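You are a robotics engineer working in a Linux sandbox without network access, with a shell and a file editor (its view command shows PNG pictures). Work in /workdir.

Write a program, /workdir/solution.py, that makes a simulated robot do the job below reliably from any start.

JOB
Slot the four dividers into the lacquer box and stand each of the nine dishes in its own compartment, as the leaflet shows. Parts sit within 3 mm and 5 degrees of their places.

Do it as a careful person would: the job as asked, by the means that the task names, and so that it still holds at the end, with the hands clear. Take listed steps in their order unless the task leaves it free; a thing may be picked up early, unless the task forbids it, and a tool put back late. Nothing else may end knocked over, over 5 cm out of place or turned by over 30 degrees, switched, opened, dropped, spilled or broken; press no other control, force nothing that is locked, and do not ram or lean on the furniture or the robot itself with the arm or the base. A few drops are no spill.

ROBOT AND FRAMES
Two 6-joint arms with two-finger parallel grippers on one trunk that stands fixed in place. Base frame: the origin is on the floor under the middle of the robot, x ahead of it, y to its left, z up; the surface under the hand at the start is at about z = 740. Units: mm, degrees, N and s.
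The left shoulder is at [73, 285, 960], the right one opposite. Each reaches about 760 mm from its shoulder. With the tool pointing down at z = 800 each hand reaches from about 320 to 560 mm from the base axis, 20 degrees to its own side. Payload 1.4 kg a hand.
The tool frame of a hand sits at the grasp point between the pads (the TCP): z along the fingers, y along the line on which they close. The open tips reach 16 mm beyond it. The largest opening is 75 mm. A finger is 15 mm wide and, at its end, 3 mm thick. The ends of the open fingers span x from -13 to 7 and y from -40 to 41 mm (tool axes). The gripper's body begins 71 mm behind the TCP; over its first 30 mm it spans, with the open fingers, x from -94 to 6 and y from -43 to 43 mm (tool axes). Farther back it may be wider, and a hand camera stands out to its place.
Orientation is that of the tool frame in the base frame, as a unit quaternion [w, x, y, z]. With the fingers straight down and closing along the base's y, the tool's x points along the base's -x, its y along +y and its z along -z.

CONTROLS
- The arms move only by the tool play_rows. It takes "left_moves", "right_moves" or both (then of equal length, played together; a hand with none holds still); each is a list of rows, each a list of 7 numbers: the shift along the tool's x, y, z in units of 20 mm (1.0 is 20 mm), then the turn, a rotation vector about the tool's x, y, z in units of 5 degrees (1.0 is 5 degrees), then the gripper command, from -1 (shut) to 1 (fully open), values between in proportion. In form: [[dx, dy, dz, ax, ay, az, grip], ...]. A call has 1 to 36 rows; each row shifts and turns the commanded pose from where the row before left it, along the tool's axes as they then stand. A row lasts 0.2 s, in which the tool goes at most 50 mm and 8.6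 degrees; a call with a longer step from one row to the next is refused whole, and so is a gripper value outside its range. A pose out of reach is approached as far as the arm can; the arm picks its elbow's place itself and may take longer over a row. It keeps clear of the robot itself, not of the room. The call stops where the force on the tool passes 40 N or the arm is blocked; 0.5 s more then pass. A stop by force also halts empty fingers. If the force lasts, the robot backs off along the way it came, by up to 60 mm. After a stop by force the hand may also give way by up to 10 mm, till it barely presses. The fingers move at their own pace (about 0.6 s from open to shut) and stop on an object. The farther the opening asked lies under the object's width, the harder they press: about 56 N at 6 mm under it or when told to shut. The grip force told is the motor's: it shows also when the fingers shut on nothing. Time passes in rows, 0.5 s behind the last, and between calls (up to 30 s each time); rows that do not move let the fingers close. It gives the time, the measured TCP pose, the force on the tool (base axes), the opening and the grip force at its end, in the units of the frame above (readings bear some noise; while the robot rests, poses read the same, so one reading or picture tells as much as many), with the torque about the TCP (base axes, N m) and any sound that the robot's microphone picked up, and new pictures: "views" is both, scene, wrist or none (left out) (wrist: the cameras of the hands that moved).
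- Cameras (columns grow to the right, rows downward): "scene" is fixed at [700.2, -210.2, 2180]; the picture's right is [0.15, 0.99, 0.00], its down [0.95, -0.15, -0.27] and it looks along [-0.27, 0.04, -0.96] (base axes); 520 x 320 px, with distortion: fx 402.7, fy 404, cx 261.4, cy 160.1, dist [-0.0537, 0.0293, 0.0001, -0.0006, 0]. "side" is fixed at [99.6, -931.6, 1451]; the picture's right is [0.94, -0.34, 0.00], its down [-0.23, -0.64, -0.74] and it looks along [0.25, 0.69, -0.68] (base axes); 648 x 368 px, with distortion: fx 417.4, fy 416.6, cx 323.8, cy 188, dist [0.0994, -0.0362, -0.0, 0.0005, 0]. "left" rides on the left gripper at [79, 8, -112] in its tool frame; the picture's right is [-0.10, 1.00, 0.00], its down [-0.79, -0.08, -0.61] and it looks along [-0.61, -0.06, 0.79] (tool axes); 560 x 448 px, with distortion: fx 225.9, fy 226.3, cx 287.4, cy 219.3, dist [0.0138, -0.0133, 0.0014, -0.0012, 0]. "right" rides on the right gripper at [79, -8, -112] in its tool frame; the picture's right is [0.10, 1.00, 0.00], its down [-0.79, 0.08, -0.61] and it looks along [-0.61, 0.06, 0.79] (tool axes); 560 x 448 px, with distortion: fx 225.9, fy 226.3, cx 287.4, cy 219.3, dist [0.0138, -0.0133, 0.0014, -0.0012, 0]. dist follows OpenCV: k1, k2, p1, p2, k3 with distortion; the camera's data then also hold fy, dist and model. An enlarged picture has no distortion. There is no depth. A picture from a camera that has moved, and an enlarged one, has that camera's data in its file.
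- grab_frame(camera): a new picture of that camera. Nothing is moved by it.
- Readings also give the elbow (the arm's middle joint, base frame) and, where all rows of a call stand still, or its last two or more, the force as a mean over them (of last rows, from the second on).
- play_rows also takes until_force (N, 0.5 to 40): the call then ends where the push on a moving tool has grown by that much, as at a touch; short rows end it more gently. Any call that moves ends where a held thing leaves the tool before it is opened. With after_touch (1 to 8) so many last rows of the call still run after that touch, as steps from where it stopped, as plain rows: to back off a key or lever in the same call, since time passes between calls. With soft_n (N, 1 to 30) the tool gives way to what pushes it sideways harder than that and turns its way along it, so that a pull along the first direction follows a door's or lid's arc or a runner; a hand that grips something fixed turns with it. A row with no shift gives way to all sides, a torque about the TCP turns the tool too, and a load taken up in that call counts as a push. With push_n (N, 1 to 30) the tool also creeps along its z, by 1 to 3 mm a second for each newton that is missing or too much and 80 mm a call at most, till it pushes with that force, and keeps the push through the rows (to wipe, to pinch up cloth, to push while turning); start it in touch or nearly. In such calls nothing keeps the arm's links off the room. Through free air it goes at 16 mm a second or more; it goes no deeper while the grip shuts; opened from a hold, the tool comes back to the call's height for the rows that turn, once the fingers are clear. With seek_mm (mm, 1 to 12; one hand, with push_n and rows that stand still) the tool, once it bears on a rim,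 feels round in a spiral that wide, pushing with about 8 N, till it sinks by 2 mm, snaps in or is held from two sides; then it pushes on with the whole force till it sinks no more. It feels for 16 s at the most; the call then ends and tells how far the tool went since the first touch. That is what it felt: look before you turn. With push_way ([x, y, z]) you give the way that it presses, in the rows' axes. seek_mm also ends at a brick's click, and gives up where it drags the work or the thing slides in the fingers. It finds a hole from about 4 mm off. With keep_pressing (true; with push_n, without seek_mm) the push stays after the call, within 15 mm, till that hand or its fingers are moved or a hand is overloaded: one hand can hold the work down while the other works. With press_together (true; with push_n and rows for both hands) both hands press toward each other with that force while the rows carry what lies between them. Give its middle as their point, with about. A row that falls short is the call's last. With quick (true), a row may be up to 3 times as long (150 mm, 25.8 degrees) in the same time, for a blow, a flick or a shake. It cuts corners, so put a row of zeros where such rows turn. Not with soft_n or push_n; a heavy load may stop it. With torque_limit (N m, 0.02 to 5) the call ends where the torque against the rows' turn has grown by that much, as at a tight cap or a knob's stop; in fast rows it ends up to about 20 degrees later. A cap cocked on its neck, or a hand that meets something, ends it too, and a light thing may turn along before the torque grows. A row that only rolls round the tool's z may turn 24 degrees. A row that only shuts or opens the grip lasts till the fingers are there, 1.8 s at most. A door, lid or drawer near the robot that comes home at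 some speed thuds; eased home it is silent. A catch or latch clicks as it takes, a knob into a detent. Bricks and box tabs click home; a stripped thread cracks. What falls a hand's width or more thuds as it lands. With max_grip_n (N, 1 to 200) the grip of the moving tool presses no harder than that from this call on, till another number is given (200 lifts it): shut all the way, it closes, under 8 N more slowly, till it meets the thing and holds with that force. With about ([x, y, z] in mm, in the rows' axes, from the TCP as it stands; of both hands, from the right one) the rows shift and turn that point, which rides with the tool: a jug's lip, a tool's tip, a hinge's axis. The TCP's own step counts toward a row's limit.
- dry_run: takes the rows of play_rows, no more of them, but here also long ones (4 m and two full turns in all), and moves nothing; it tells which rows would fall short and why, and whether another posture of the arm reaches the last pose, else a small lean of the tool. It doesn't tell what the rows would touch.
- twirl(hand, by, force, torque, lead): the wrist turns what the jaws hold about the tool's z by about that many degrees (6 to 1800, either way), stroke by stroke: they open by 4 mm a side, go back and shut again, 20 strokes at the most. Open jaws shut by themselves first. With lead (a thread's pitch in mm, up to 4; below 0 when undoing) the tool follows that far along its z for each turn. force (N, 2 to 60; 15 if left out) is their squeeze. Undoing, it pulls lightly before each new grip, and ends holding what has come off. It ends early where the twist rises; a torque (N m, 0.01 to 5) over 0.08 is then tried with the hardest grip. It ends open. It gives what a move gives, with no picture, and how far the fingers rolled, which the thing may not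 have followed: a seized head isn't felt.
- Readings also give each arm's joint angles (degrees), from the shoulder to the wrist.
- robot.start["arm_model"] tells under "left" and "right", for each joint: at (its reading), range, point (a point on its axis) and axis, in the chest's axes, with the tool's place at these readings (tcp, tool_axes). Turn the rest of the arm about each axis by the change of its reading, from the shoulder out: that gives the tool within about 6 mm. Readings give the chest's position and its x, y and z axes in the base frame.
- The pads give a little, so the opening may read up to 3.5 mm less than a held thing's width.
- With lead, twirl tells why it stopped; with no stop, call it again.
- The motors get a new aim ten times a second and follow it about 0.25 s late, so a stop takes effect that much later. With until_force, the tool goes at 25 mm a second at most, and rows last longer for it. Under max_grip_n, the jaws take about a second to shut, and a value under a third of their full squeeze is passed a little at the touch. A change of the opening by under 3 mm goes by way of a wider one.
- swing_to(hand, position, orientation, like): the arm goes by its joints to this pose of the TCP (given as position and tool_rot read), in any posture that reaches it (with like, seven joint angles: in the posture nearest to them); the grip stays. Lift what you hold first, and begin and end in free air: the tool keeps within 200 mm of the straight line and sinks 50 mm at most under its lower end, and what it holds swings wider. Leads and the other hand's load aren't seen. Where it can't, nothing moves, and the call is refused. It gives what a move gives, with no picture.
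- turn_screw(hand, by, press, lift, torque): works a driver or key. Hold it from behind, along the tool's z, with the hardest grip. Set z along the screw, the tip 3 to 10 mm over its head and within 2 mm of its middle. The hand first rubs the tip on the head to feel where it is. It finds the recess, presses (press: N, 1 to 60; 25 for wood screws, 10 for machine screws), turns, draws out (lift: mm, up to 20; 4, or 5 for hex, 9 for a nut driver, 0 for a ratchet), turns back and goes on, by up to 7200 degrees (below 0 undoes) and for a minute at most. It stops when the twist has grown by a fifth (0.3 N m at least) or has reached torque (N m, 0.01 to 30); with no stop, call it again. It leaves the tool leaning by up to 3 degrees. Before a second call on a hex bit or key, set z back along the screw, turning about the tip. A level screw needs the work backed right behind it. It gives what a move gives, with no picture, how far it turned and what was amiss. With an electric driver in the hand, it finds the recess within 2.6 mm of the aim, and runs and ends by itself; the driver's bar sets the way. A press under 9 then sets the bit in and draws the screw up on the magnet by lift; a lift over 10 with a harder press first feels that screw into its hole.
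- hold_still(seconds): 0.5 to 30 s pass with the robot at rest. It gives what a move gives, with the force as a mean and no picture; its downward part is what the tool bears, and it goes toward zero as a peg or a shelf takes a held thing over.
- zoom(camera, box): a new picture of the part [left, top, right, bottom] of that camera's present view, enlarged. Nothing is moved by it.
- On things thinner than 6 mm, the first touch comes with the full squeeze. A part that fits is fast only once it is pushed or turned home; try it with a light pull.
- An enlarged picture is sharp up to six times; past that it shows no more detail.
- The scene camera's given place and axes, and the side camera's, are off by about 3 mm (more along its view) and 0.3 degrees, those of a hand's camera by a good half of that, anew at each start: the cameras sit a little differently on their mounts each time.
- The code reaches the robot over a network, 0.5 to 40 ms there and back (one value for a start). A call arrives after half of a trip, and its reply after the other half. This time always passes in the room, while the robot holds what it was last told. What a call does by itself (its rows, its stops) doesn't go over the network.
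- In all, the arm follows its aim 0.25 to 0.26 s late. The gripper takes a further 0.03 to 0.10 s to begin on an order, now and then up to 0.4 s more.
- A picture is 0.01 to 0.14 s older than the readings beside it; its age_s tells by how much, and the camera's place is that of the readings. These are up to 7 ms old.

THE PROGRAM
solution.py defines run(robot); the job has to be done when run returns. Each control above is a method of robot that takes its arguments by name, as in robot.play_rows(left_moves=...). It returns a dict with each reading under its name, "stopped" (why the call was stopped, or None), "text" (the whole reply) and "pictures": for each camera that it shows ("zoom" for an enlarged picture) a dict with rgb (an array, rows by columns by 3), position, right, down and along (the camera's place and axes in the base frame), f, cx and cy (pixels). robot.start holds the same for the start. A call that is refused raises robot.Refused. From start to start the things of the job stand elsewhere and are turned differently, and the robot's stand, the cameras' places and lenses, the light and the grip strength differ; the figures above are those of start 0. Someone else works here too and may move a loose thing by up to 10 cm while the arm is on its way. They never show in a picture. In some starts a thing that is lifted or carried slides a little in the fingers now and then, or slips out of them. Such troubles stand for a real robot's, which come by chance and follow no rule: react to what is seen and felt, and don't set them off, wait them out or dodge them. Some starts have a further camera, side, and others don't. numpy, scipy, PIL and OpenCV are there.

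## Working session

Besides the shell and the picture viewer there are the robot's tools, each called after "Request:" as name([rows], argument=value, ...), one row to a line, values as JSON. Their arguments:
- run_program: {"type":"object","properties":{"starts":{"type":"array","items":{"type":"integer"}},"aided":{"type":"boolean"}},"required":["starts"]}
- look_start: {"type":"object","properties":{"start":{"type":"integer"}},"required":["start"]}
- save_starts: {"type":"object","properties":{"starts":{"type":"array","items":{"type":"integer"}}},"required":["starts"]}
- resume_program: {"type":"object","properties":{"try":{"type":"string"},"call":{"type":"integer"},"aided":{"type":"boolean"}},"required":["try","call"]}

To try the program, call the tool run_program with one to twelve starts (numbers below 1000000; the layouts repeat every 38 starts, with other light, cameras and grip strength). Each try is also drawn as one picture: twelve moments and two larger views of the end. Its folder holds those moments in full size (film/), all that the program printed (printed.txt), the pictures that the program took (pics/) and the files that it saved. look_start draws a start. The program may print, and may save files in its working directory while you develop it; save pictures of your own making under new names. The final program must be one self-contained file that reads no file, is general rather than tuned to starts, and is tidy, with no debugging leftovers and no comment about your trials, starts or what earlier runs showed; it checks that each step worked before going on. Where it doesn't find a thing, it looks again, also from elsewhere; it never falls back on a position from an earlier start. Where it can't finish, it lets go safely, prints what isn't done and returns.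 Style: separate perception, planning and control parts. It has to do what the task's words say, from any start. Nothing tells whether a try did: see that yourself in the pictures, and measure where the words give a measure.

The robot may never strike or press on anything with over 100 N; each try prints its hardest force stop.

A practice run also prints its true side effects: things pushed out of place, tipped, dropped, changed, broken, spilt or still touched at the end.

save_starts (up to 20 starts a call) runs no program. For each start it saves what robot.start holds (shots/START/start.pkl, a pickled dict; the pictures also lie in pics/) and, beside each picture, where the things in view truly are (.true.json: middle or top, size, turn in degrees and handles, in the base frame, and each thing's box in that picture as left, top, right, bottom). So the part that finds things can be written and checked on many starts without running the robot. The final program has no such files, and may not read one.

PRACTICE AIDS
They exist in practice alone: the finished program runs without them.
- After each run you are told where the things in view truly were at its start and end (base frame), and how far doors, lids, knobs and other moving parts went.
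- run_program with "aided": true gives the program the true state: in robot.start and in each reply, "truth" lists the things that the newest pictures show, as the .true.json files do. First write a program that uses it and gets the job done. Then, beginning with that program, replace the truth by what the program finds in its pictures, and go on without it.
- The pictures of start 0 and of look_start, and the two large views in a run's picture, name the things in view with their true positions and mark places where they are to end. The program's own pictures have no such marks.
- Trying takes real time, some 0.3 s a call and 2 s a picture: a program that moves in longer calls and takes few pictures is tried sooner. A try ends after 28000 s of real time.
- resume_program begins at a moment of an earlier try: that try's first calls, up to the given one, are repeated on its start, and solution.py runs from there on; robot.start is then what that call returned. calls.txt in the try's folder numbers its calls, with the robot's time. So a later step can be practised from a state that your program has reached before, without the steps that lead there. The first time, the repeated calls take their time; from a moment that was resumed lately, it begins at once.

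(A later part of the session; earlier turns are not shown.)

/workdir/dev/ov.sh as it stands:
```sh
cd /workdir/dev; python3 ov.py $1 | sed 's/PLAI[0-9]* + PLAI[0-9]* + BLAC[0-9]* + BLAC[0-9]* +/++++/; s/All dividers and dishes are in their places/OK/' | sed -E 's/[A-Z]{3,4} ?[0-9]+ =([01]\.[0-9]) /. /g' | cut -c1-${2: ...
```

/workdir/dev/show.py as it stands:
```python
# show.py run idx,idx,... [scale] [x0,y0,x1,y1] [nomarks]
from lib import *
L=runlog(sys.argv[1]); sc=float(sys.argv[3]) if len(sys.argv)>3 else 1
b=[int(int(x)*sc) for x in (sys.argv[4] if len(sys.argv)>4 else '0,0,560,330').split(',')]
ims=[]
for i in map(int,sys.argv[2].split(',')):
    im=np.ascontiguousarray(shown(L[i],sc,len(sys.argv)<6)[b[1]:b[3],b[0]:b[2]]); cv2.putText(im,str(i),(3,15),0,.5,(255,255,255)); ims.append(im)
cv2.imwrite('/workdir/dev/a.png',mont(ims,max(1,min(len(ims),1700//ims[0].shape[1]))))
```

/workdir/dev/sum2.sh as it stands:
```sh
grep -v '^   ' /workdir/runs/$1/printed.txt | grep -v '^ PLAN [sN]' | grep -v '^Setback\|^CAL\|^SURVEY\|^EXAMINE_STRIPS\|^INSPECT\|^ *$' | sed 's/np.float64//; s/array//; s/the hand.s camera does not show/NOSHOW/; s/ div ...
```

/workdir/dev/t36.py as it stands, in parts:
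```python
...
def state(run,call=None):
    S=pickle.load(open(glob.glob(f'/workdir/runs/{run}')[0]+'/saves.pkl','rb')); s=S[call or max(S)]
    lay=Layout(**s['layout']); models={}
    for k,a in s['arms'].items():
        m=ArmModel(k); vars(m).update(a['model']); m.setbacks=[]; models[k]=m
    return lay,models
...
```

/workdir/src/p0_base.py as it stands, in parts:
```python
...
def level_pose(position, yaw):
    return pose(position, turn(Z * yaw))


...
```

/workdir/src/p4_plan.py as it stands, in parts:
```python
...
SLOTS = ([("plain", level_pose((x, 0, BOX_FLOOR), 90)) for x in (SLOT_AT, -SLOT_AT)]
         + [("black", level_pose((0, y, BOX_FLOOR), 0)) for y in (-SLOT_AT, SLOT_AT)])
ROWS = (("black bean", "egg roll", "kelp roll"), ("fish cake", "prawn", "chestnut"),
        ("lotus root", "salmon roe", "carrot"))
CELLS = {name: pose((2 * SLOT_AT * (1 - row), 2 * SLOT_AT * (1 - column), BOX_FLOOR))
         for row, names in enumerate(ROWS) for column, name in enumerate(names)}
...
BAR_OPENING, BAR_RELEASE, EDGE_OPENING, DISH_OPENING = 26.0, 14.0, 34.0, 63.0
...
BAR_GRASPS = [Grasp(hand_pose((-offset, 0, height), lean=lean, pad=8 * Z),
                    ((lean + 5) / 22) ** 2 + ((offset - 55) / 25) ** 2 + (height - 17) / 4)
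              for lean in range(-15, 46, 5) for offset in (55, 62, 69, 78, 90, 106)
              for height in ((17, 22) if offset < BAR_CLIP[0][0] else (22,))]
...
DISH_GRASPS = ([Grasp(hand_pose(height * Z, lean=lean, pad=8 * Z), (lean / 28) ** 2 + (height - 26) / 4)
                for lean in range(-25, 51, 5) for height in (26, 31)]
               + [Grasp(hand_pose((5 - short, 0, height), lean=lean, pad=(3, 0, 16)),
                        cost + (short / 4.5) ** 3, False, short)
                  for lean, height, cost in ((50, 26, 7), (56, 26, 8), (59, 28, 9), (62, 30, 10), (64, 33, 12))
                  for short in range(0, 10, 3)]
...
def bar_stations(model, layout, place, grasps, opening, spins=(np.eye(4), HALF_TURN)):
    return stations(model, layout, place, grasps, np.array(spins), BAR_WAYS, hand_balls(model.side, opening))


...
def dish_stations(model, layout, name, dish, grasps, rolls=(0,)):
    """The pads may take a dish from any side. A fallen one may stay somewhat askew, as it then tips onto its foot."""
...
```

```bash
cd /workdir; bash dev/ov.sh 054 260; for s in 176 183; do echo == $s; bash dev/sum2.sh 054_start$s 120 2200; done
```

```text
054_start173 PLAI57 - + PLAI106 + BLAC140 + BLAC169 + . EGG223 =2.1 . . . . . . . . OK.
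054_start174 ++++ BLAC194 =3.2 . EGG254 =2.2 EGG277 =2.5 . . . . . . . . OK.
054_start175 ++++ BLAC184 =4.0 BLAC207 =2.8 . . . FISH288 =2.0 . . . LOTU365 =5.9 . . . OK.
054_start176 PLAI63 + PLAI98 + BLAC135 - - - <c207 black divider does not go into its slot> BLAC226 + BLAC257 - - - <c317 black divider does not go into its slot> BLAC336 - - - <c406 black divider does not go into its slot> BLAC438 <c446 fingers missed black d
054_start177 PLAI63 + PLAI93 - - + BLAC156 + BLAC186 + BLAC219 =4.0 . EGG270 =2.7 . . . . . . . . OK.
054_start178 PLAI64 + PLAI98 - + BLAC141 + BLAC180 - + BLAC229 =2.5 BLAC248 =3.5 . . . . PRAW344 =2.5 . . . . . OK.
054_start179 ++++ . EGG219 =2.5 . . . . . . . . OK.
054_start181 ++++ BLAC206 <c210 nosee black bean dish> BLAC235 =2.5 . . . . . . . . . OK.
054_start182 ++++ BLAC185 =2.1 BLAC204 =3.0 . . . . . . . . . OK.
054_start183 <c26 nosee box> <c28 nosee box> <c30 nosee box> PLAI84 + PLAI114 <c114 no plain divider is within reach> PLAI148 <c148 no plain divider is within reach> PLAI182 <c182 no plain divider is within reach> PLAI216 <c216 no plain divider is within reach
054_start184 ++++ BLAC180 =225.4 BLAC201 =2.5 . . . . . . . . . OK.
054_start185 <c26 nosee box> <c28 nosee box> <c30 nosee box> ++++ . . . . . . . . . OK.
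== 176
FETCH_BAR plain c63|DELIVER_BAR plain c79| INSERTED True|FETCH_BAR plain c98|DELIVER_BAR plain c112| INSERTED True|FETCH_BAR black c135|DELIVER_BAR black c148| INSERTED False| INSERTED False| INSERTED False|PUT_ASIDE|TROUBLE c207 the black does not go into its slot [437. 304. 830.] 13.6|FETCH_BAR black c226|DELIVER_BAR black c239| INSERTED True|FETCH_BAR black c257|DELIVER_BAR black c268| INSERTED False| INSERTED False| INSERTED False|PUT_ASIDE|TROUBLE c317 the black does not go into its slot [449. 281. 829.] 13.6|FETCH_BAR black c336|DELIVER_BAR black c349| INSERTED False| INSERTED False| INSERTED False|PUT_ASIDE|TROUBLE c406 the black does not go into its slot [449. 280. 826.] 13.9|SEARCH_BAR black c425| FALLEN #123 black [522. 306. 755.5] -2 (([523.26, 310.66, 745.75]), (-2.7), 94)|FETCH_FALLEN_BAR black c438| PLAN fallen spin 0 left lean 10 cost 1.4 |TROUBLE c446 the fingers missed the black [523. 312. 759.] 34.2|SEARCH_BAR black c459| FALLEN #127 black [522. 306. 755.5] -2 (([523.18, 311.33, 745.49]), (-2.9), 93)|FETCH_FALLEN_BAR black c471| PLAN fallen spin 0 left lean 20 cost 2.9 |TROUBLE c477 the fingers missed the black [520. 311. 758.] 34.2|SEARCH_BAR black c490| FALLEN #131 black [522. 306. 755.5] -2 (([523.88, 309.17, 745.7 ]), (-3.0), 93)|FETCH_FALLEN_BAR black c502| PLAN fallen spin 0 left lean 30 cost 4.6 |TROUBLE c508 the fingers missed the black [517. 311. 758.] 34.2|SEARCH_BAR black c521| FALLEN #135 black [522. 303. 755.5] -2 (([523.79, 308.9 , 745.67]), (-2.9), 93)|FETCH_FALLEN_BAR black c533| PLAN fallen spin 0 left lean 10 cost 6.2 |TROUBLE c539 the fingers missed the black [520. 310. 758.] 34.2|SEARCH_BAR black c552| FALLEN #139 black [522. 303. 755.5] -2 (([524.08, 307.82, 745.93]), (-3.0), 93)|FETCH_FALLEN_BAR black c564| PLAN fallen spin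 0 left lean 40 cost 6.4 |TROUBLE c570 the fingers missed the black [528. 309. 756.] 34.2|SEARCH_BAR black c583| FALLEN #143 black [522. 303. 755.5] -2 (([524.41, 306.72, 745.44]), (-3.1), 93)|FETCH_FALLEN_BAR black c595| PLAN fallen spin 0 left lean 0 cost 7.3 |TROUBLE c601 the fingers missed the black [526. 308. 758.] 34.2|SEARCH_BAR black c614| FALLEN #147 black [522. 303. 755.5] -2 (([524.06, 306.11,

== 183
TROUBLE c26 NOSHOW the box where it was [304. -3. 830.] 75.0|TROUBLE c28 NOSHOW the box where it was [343. 42. 831.] 75.0|TROUBLE c30 NOSHOW the box where it was [330. -51. 824.] 75.0|FETCH_BAR plain c84|DELIVER_BAR plain c95| INSERTED True|FETCH_BAR plain c114|TROUBLE c114 no plain is within reach [382. 16. 838.] 75.0|SEARCH_BAR plain c127| FALLEN #33 plain [ 537. -108. 755.5] -90 None| FALLEN #34 plain [ 537. -108. 755.5] -90 None| FALLEN #35 plain [345. 204. 755.5] 0 (([343.94, 204.47, 754.44]), (-0.9), 1)|FETCH_BAR plain c148|TROUBLE c148 no plain is within reach [336. 123. 845.] 75.0|SEARCH_BAR plain c161| FALLEN #38 plain [ 537. -108. 755.5] -90 None| FALLEN #39 plain [ 537. -108. 755.5] -90 None| FALLEN #40 plain [345. 204. 755.5] 0 (([342.26, 204.54, 756.04]), (-1.1), 1)|FETCH_BAR plain c182|TROUBLE c182 no plain is within reach [334. 124. 845.] 75.0|SEARCH_BAR plain c195| FALLEN #43 plain [ 537. -108. 755.5] -90 None| FALLEN #44 plain [ 537. -108. 755.5] -90 None| FALLEN #45 plain [345. 204. 755.5] 0 (([344.42, 203.28, 754.59]), (-0.8), 1)|FETCH_BAR plain c216|TROUBLE c216 no plain is within reach [335. 124. 843.] 75.0|SEARCH_BAR plain c229| FALLEN #48 plain [ 537. -111. 755.5] -90 None| FALLEN #49 plain [ 537. -111. 755.5] -90 None| FALLEN #50 plain [345. 204. 755.5] 0 (([343.45, 202.8 , 755.53]), (-0.7), 1)|FETCH_BAR plain c250|TROUBLE c250 no plain is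 within reach [335. 125. 845.] 75.0|SEARCH_BAR plain c263| FALLEN #53 plain [ 537. -108. 755.5] -90 None| FALLEN #54 plain [ 537. -108. 755.5] -90 None| FALLEN #55 plain [345. 204. 755.5] 0 (([342.91, 204.59, 752.66]), (-0.6), 0)|FETCH_BAR plain c284|TROUBLE c284 no plain is within reach [332. 274. 844.] 75.0|SEARCH_BAR plain c297| FALLEN #58 plain [ 537. -114. 755.5] -90 None| FALLEN #59 plain [ 537. -114. 755.5] -90 None| FALLEN #60 plain [345. 204. 755.5] 0 (([341.63, 204.8 , 755.88]), (-0.5), 0)|FETCH_BAR plain c318|TROUBLE c318 no plain is within reach [336. 274. 846.] 75.0|SEARCH_BAR plain c331| FALLEN #63 plain [ 537. -108. 755.5] -90 None| FALLEN #64 plain [ 537. -108. 755.5] -90 None| FALLEN #65 plain [345. 204. 755.5] 0 (([343.52, 204.72, 752.34]), (-0.5), 0)|FETCH_BAR plain c352|TROUBLE c352 n
```

```bash
cd /workdir/dev; sed -n 15,62p ../src/p0_base.py; cat t36.py; grep -h 'CAL\|SURVEY' ../runs/054_start183/printed.txt | head -6 | cut -c1-150; cat > t123.py <<'EOF'
from t36 import *
lay,models=state('054_start183',114)
lay2=replace(lay,racked=[])
for x in (320,300,290,280,270,260,250,240,230):
    lay2.box=level_pose((x,13,740),1); out=[]
    for k,(kind,slot) in enumerate(SLOTS):
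        lay2.filled=SLOTS[:k]
        out.append([round(float((bar_stations(m,lay2,lay2.box@slot,BAR_GRASPS,BAR_RELEASE)[0]+[g.cost for g in BAR_GRASPS]).min()),1) for m in models.values()])
    lay2.filled=SLOTS
    for n in ROWS[2]:
        out.append([round(float((dish_stations(m,lay2,n,lay2.box@CELLS[n],DISH_GRASPS)[0]+[g.cost for g in DISH_GRASPS]).min()),1) for m in models.values()])
    print(x,out)
print([m.base[:3,3] for m in models.values()],lay.table,lay.box[:3,3])
EOF
python3 t123.py; python3 show.py 054_start183 31 0.7 300,100,1400,800
```

```text
from scipy.spatial.transform import Rotation

# ======================================================================================================
# The parts, the robot and plain geometry
# ======================================================================================================

TABLE_Z, TRAY_Z = 740.0, 744.0
WORK_AREA = ((60, -720), (980, 620))
WALL_Y = 660.0                              # the wall on the robot's left is no nearer than this

# The box's frame lies in the middle of its underside, with x toward the back row.
BOX_OUTER, BOX_INNER, BOX_LINER = 122.55, 119.2, 115.7
BOX_TOP, BOX_FLOOR = 30.0, 7.0
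SLOT_AT, SLOT_HALF = 39.5, 2.8

# A divider's frame lies in the middle of its lower edge, with x along it.
BAR_HALF, BAR_SIDE, BAR_TOP = 118.5, 2.5, 23.0
NOTCH_MOUTH = 4.9
BAR_CLIP = ((78, -7, 0), (100, 7, 9))       # the tray holds each end in such a clip

# A dish's frame lies in the middle of its foot.
DISH_RADIUS, DISH_MOUTH, DISH_RIM, DISH_TOP = 25.7, 22.7, 35.5, 40.0
DISH_HIP, DISH_FOOT = (24.3, 7.7), (19.0, 0.2)      # radius and height of the wall's lower edge and of the foot ring
DISH_MIDDLE = np.array([0.0, 0.0, 26.0])            # where the pads take it
DISH_WEIGHT = 0.8
FALLEN = 8.0                                        # tilted by more than this, it does not stand on its foot

# The leaflet's frame lies in the middle of its lower edge, with x toward its back.
LEAFLET_HALF, LEAFLET_LENGTH, LEAFLET_LEAN = 210.0, 297.0, 30.0

# The arm: first axis, shoulder offset, upper arm, forearm (with its crank), wrist link and wrist centre to TCP.
ARM_ROOT = {"left": np.array([60.0, 300.0, 960.0]), "right": np.array([60.0, -300.0, 960.0])}
SHOULDER, UPPER_ARM, FOREARM, CRANK, WRIST = 20.0, 264.0, 252.24, 13.76, 74.0
WRIST_TO_TCP = np.array([44.0, 0.0, 166.33])
JOINT_MIN = np.array([-148.0, -88.0, CRANK, -88.0, -88.0, -118.0])
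JOINT_MAX = np.array([148.0, 118.0, 175.0, 88.0, 88.0, 118.0])
TOOL_DOWN = np.diag([-1.0, 1.0, -1.0])
FULL_OPENING = 75.0
HAND_CAMERA = np.array([82.0, 0.0, -116.0])
ARM_PLATE = ((-65, -420, 833), (166, 420, 893))     # the arms stand on it; the robot keeps 9 mm clear of it

# A finger in sections, from its tip up: z, least x and thickness. Its edge toward the camera is straight.
FINGER = np.array([[16, -6, 3], [0, -22, 6], [-20, -45, 12], [-45, -95, 21], [-57, -95, 24]], float)
FINGER_FRONT = 6.5

X, Y, Z = np.eye(3)
inv = np.linalg.inv

from lib import *
def state(run,call=None):
    S=pickle.load(open(glob.glob(f'/workdir/runs/{run}')[0]+'/saves.pkl','rb')); s=S[call or max(S)]
    lay=Layout(**s['layout']); models={}
    for k,a in s['arms'].items():
        m=ArmModel(k); vars(m).update(a['model']); m.setbacks=[]; models[k]=m
    return lay,models
if __name__=='__main__':
    lay,models=state('023_start73',377)
    cell=lay.box@CELLS['carrot']; print(cell[:3,3],lay.dishes['carrot'][:3,3],lay.dishes['salmon roe'][:3,3],yaw_of(lay.box))
    for place in (cell,lay.dishes['carrot']):
      for s,m in models.items():
        c,st=dish_stations(m,lay,'carrot',place,DISH_GRASPS)
        print(s,[(round(np.degrees(np.arcsin(g.tool[0,2]))),g.firm,round(x,1),round(yaw_of(t.spin))) for g,x,t in zip(DISH_GRASPS,c,st) if t])
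    for s,m in models.items():
      print(s)
      for lean in range(-25,16,5):
        T=np.array([pose(cell[:3,3])@hand_pose(26*Z,yaw,lean,pad=8*Z) for yaw in range(-120,121,15)])
        print(lean,' '.join('%4.0f/%-4.0f'%(a,min(b,99)) for a,b in zip(clearance(T,hand_balls(s,63),lay.solids(['carrot'])),np.maximum(strain(m,T),strain(m,pose(50*Z)@T)))))
SURVEY #0 c17 box [310.56   4.47] 1.7 bars 4 + 0 dishes 9 placed 0 leaflet True
SURVEY #7 c44 box [271.6    4.49] 1.0 bars 4 + 0 dishes 9 placed 0 leaflet True
SURVEY #20 c84 box [271.6    4.49] 1.0 bars 4 + 0 dishes 9 placed 0 leaflet True
CAL right 6 [-0.13 -0.49  0.98 -1.28  0.13  1.55 -4.24 -4.53  0.05 -0.84  0.31 -0.28 -0.12 -0.17 -0.04]
CAL left 6 [ -0.27  -0.62   0.94   0.88   0.57  -2.32   5.63 -10.86  -2.51  -0.3   -0.29  -0.53   0.06   0.15   0.05]
SURVEY #31 c127 box [271.49   4.51] 0.9 bars 3 + 1 dishes 9 placed 0 leaflet True
320 [[0.0, 0.0], [0.0, 0.0], [1.5, 1.8], [1.5, 1.8], [1.2, 1.4], [1.2, 1.3], [1.2, 1.3]]
300 [[0.0, 0.0], [0.0, 0.0], [2.1, 3.0], [2.6, 3.1], [2.5, 2.1], [2.1, 2.1], [2.1, 2.1]]
290 [[0.0, 0.0], [0.0, 0.0], [3.4, 3.5], [3.5, 3.5], [2.6, 2.6], [2.5, 2.5], [2.3, 2.5]]
280 [[0.0, 0.0], [0.1, 0.4], [3.5, 3.5], [3.5, 3.5], [3.1, 3.1], [2.8, 3.0], [2.8, 3.0]]
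270 [[0.0, 0.0], [1.5, inf], [3.5, inf], [3.5, inf], [3.5, 4.0], [3.4, 4.0], [3.3, 4.1]]
260 [[0.0, 0.0], [inf, inf], [inf, inf], [inf, inf], [6.6, 9.3], [6.3, 9.3], [4.1, 9.2]]
250 [[0.0, 0.0], [inf, inf], [inf, 3.9], [inf, inf], [9.5, 9.9], [9.4, 10.0], [9.4, 10.0]]
240 [[0.0, 0.0], [inf, inf], [inf, 3.6], [4.0, inf], [inf, inf], [inf, inf], [12.0, inf]]
230 [[0.0, 0.0], [inf, inf], [inf, 3.5], [3.6, inf], [inf, inf], [inf, inf], [inf, inf]]
[array([-2.51, -4.37, -0.  ]), array([ 1.68, -3.8 , -0.  ])] [[ 156. -576.]
 [ 960.  618.]] [271.6    4.49 740.  ]
```

View /workdir/dev/a.png

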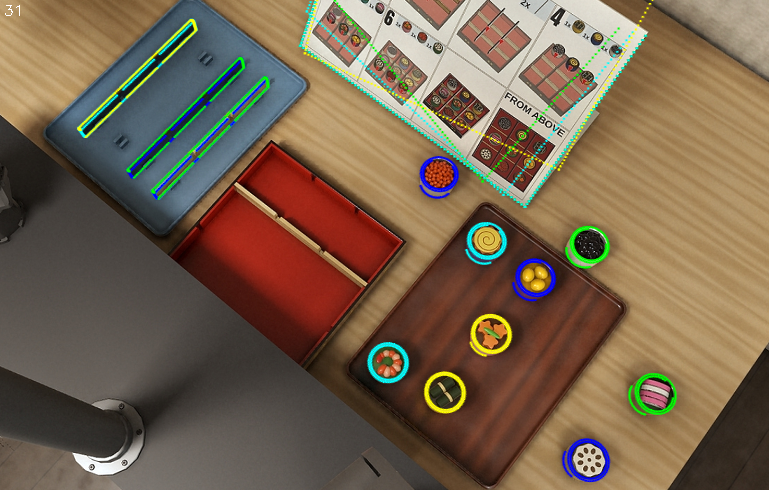

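```bash
cd /workdir/dev; python3 - <<'EOF'
import glob,re,numpy as np
n=0; seen=set()
for f in sorted(glob.glob('/workdir/runs/0[2-5]*/printed.txt')):
    S=[(int(m[1]),*map(float,m[2].split()),float(m[3]),m[4]) for m in re.finditer(r'SURVEY #\d+ c(\d+) box \[(.*?)\] (\S+) (bars.*?) leaflet',open(f).read())]
    if not S: continue
    n+=1
    for a,b in zip(S,S[1:]):
        if np.hypot(a[1]-b[1],a[2]-b[2])>12: print(f.split('/')[3][:3],f.split('/')[3][9:],'c%d'%b[0],'(%d,%d)->(%d,%d) %.0f'%(a[1],a[2],b[1],b[2],b[3]-a[3]),end=' | ')
print(n)
EOF
```

```text
021 100 c43 (464,-96)->(421,-75) -0 | 027 45 c63 (411,1)->(424,28) -1 | 042 120 c45 (416,-34)->(484,-22) -0 | 043 45 c63 (411,1)->(386,-17) 0 | 043 62 c43 (470,-91)->(436,-59) 1 | 043 72 c475 (513,-41)->(529,-46) -2 | 043 72 c589 (529,-46)->(564,-67) -7 | 043 72 c607 (564,-67)->(615,-128) -8 | 043 72 c625 (615,-128)->(630,-134) -2 | 045 127 c44 (365,-40)->(320,-26) 3 | 045 130 c48 (361,-49)->(314,-61) -1 | 045 132 c48 (365,-35)->(448,-44) -1 | 045 134 c214 (360,-105)->(351,-128) -1 | 050 171 c119 (400,-28)->(382,-60) -7 | 050 172 c125 (354,-102)->(244,-293) 9 | 052 15 c44 (343,-51)->(396,-36) -3 | 052 3 c64 (418,-4)->(391,9) -0 | 054 183 c44 (310,4)->(271,4) -1 | 054 185 c44 (399,-100)->(333,-101) -0 | 200
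```

```bash
cd /workdir; grep -v '^ PLAN [sN]' runs/054_start176/printed.txt | awk '/FETCH_BAR black c135/{p=1} p' | sed 's/step \[[^]]*\]/step/' | cut -c1-150 | tr -s ' ' | head -62; grep -h 'CAL' runs/054_start176/printed.txt; grep -A2 'FETCH_BAR' runs/054_start176/printed.txt | grep PLAN | head -9
```

```text
FETCH_BAR black c135
 #40 c137 bar 0.95/175 [-0.31 3.61 -2.27 0. 0.08 -0.55]
 #41 c139 bar 0.95/223 [ 1.73 -0.62 0. 0. -0. 0.59]
 step miss [-1.45 -1.4 -2.7 -0.05 0.39 -0.21] F [3. 0. 0.]
 step miss [ 1.77 -0.99 -1.24 -0.15 0.49 -0.14] F [-1. -1. 0.]
 #42 c142 bar 0.95/205 [-0.91 -1.19 0. 0. -0. -0.01]
 step miss [ 0.05 -0.88 -0.12 -0.32 -0.03 0.01] F [-0. -0. 2.]
 #43 c144 bar 0.89/223 [ 0.1 -0.89 0. 0. -0. -0.21]
 grip 0 -> 4.1
 step miss [-0.94 0.4 -0.79 -0.07 -0.01 0.03] F [ 0. -0. 0.]
 step miss [-0.79 -0.27 0.97 0.06 -0.11 0.32] F [-2. 1. 1.]
DELIVER_BAR black c148
 #45 c152 bar 0.70/44 [-1.1 0.64 -0.24 -0.65 -3.01 0.63]
 #45 c152 bar 1.00/46 [-2.49 0.55 -3.84 -0.1 1.81 0.38]
 #45 c152 bar 1.00/46 [-2.54 0.55 -4.58 -0.03 -3.96 0.37]
 #45 c152 bar 0.98/46 [-2.57 0.52 -2.95 -0.2 6.51 0.33]
 #45 c152 bar 1.00/46 [-2.09 0.41 -1.53 -0. -2.14 0.29]
 #45 c152 bar 1.00/47 [-2.77 0.39 -2.04 0.02 -8.22 0.23]
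 #44 c151 box 0.89/525 [-0.72 0.44 -1.62 0.14 -0.05 0.08]
 step miss [-2.29 1.14 -3.02 0.33 0.39 -0.3 ] F [-0. 0. 0.]
 step miss [-2.16 0.9 0.8 0.03 0.04 -0.03] F [ 1. -2. -0.]
 step miss [-0.33 1.49 -0.94 -0.06 -0.08 -0.01] F [-2. 4. 0.]
 #46 c156 box 0.76/513 [ 0.05 -0.51 -0.22 -0.02 0.03 -0.09]
 #46 c156 box 0.76/513 [ 0.05 -0.33 -0.22 0.03 0.02 -0.07]
 #46 c156 box 0.76/513 [ 2.14 -0.39 0.91 0.17 0.19 0. ]
 step miss [ 0.07 -0.68 1.36 -0.55 -0.27 -0.03] F [-2. 3. -0.]
 step miss [-0.49 -0.47 0.52 -0.3 -0.41 -0.08] F [-1. 4. -1.]
 #47 c159 box 0.78/512 [ 1.5 -1.4 -0.98 0.1 0. 0.18]
 #47 c159 box 0.78/510 [ 1.36 -1.12 -0.72 0.13 -0.05 0.15]
 #47 c159 box 0.78/513 [ 3.59 -1.28 0.15 0.29 0.16 0.26]
 step miss [ 2.98 1.38 0.33 -0.48 -0.44 0.31] F [-1. 0. 1.]
 step miss [ 1.37 -0.02 -0.01 -0.47 -0.59 0. ] F [ 2. -2. 0.]
 step miss [ 1.43 -0.22 -0.43 -0.51 -0.67 0.12] F [-1. 1. 1.]
 step miss [ 1.58 -0.49 -0.68 -0.62 -0.67 0.09] F [-0. 1. -0.]
 #48 c164 box 0.78/510 [-0.07 -0.16 -0.1 -0.01 -0.02 0.01]
 #48 c164 box 0.78/510 [-0.08 -0.1 -0.11 0.01 -0.02 0.02]
 #48 c164 box 0.78/510 [ 2. -0.05 1.05 0.18 0.14 0.09]
 step miss [ 1.24 0.29 0.15 -0.46 -0.5 0.1 ] F [-3. 6. -0.]
 step miss [ 0.93 -0.16 0.66 -0.64 -0.41 0.04] F [ 1. -2. -1.]
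 step miss [ 1.12 0.1 0.3 -0.58 -0.36 0.07] F [-2. 1. -1.]
 step miss [ 0.8 -0.04 0.45 -0.59 -0.37 0.03] F [ 0. -1. -0.]
 step miss [ 5.6 -3.1 5.62 -1.19 -1.04 0.16] F [-2. 4. 1.]
 step miss [ 7.89 -4.1 8.1 -0.38 -1.41 0.25] F [-1. 4. 2.]
 #49 c171 box 0.81/504 [ 0.49 -0.03 0.45 -0.14 0.08 -0.02]
 #49 c171 box 0.81/504 [ 0.51 0.12 0.35 -0.08 0.08 -0. ]
 #49 c171 box 0.81/504 [2.57 0.08 1.59 0.05 0.24 0.06]
 step miss [ 0.98 -1.19 1.51 -0.83 -0.26 -0.35] F [ 0. 0. -0.]
 INSERTED False
 #51 c176 bar 1.00/46 [-0.05 0.6 -0.23 -0.04 0.32 0.39]
 #51 c176 bar 1.00/46 [ 0.64 0.47 -1.95 -0.03 1.99 0.3 ]
 #51 c176 bar 1.00/46 [ 0.59 0.47 -2.38 -0.01 -4.26 0.29]
 #51 c176 bar 1.00/46 [ 0.7 0.48 -1.38 -0.08 6.99 0.34]
 #51 c176 bar 1.00/48 [ 1.11 0.31 0.63 0.03 -2.38 0.18]
 #51 c176 bar 1.00/48 [ 0.48 0.26 -0.04 0.02 -8.28 0.09]
 #50 c175 box 0.90/527 [-0.86 0.4 -1.61 0.12 0. 0.08]
 step miss [-0.18 0.61 0.05 -0.07 0.09 -0.27] F [-2. 2. 0.]
 #52 c178 box 0.77/514 [ 0.93 -1.36 -0.56 0.06 -0.03 -0.08]
 #52 c178 box 0.77/514 [ 0.87 -0.99 -0.49 0.14 -0.04 -0.06]
 #52 c178 box 0.77/514 [ 3.01 -1.24 0.58 0.25 0.13 0.01]
 step miss [ 0.27 -0.16 1.03 -0.23 0.04 -0.29] F [-1. 2. 1.]
 step miss [ 0.46 0.24 1.57 -0.26 0.18 0.11] F [-1. 4. -0.]
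 #53 c181 box 0.77/511 [-0.11 0.13 0.05 -0.04 0.02 0.04]
CAL right 8 [ 0.09  0.22 -0.19  4.29 -0.16 -1.96 18.01  1.92 -3.61 -0.42  0.21 -0.39 -0.    0.05  0.03]
CAL left 8 [-0.38  0.35 -0.3  -2.24  2.12 -0.68 -9.58  2.28  0.98  0.29 -0.39  0.01  0.02 -0.21  0.03]
 PLAN spin 0 left lean 35 cost 5.8 firm 1 yaw 0 at [-69.   0.  17.] via None
 PLAN spin 0 right lean 30 cost 5.2 firm 1 yaw 0 at [-62.   0.  17.] via None
 PLAN spin 0 left lean 15 cost 1.3 firm 1 yaw 0 at [-62.   0.  17.] via None
 PLAN spin 0 left lean 30 cost 4.3 firm 1 yaw 0 at [-69.   0.  17.] via None
 PLAN spin 0 left lean 30 cost 4.4 firm 1 yaw 0 at [-69.   0.  17.] via None
 PLAN spin 0 left lean 25 cost 6.9 firm 1 yaw 0 at [-69.   0.  17.] via None
 PLAN spin 0 left lean 25 cost 6.1 firm 1 yaw 0 at [-69.   0.  17.] via None
 PLAN spin 0 left lean 15 cost 1.6 firm 1 yaw 0 at [-69.   0.  17.] via None
 PLAN spin 0 left lean 10 cost 2.7 firm 1 yaw 0 at [-69.   0.  17.] via None
```

```bash
cd /workdir; ls; ls dev | head -100; wc -l src/*.py; ls runs 2>/dev/null | tail -5
```

```text
dev
pics
runs
shots
solution.py
src
start0
a.png
b.png
bars.py
base0.py
build.py
cache
crop.py
drop.py
drop2.py
dropbar.py
e.py
e1.py
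e2.py
e3.py
e4.py
e5.py
e6.py
e7.py
e8.py
e9.py
ed.py
exp.py
exp1.py
exp2.py
exp3.py
exp4.py
exp_fine.py
far.py
fartest.py
g1.py
g2.py
g3.py
g4.py
k.py
kin0.py
lib.py
lint.py
m0.png
m12.png
m24.png
m36.png
mklooks.py
mont.py
o0.txt
o1.txt
ov.py
ov.sh
poses3.pkl
raketest.py
resume.py
rk.sh
rows.npy
show.py
src_020
src_023
src_024
src_bak_0030
src_bak_0050
src_bak_0220
src_bak_0310
src_bak_0420
src_bak_0440
src_bak_2010
src_bak_2200
src_bak_2350
stretch.py
sum.sh
sum2.sh
t1.py
t10.py
t100.py
t101.py
t102.py
t103.py
t104.py
t105.py
t106.py
t107.py
t108.py
t109.py
t11.py
t110.py
t111.py
t112.py
t113.py
t114.py
t115.py
t116.py
t117.py
t118.py
t119.py
t12.py
t120.py
t121.py
t122.py
t123.py
t13.py
t14.py
t15.py
   163 src/p0_base.py
   162 src/p1_edges.py
   190 src/p2_shapes.py
   342 src/p3_survey.py
   544 src/p4_plan.py
   207 src/p5_arm.py
   681 src/p6_job.py
  2289 total
054_start181
054_start182
054_start183
054_start184
054_start185
```

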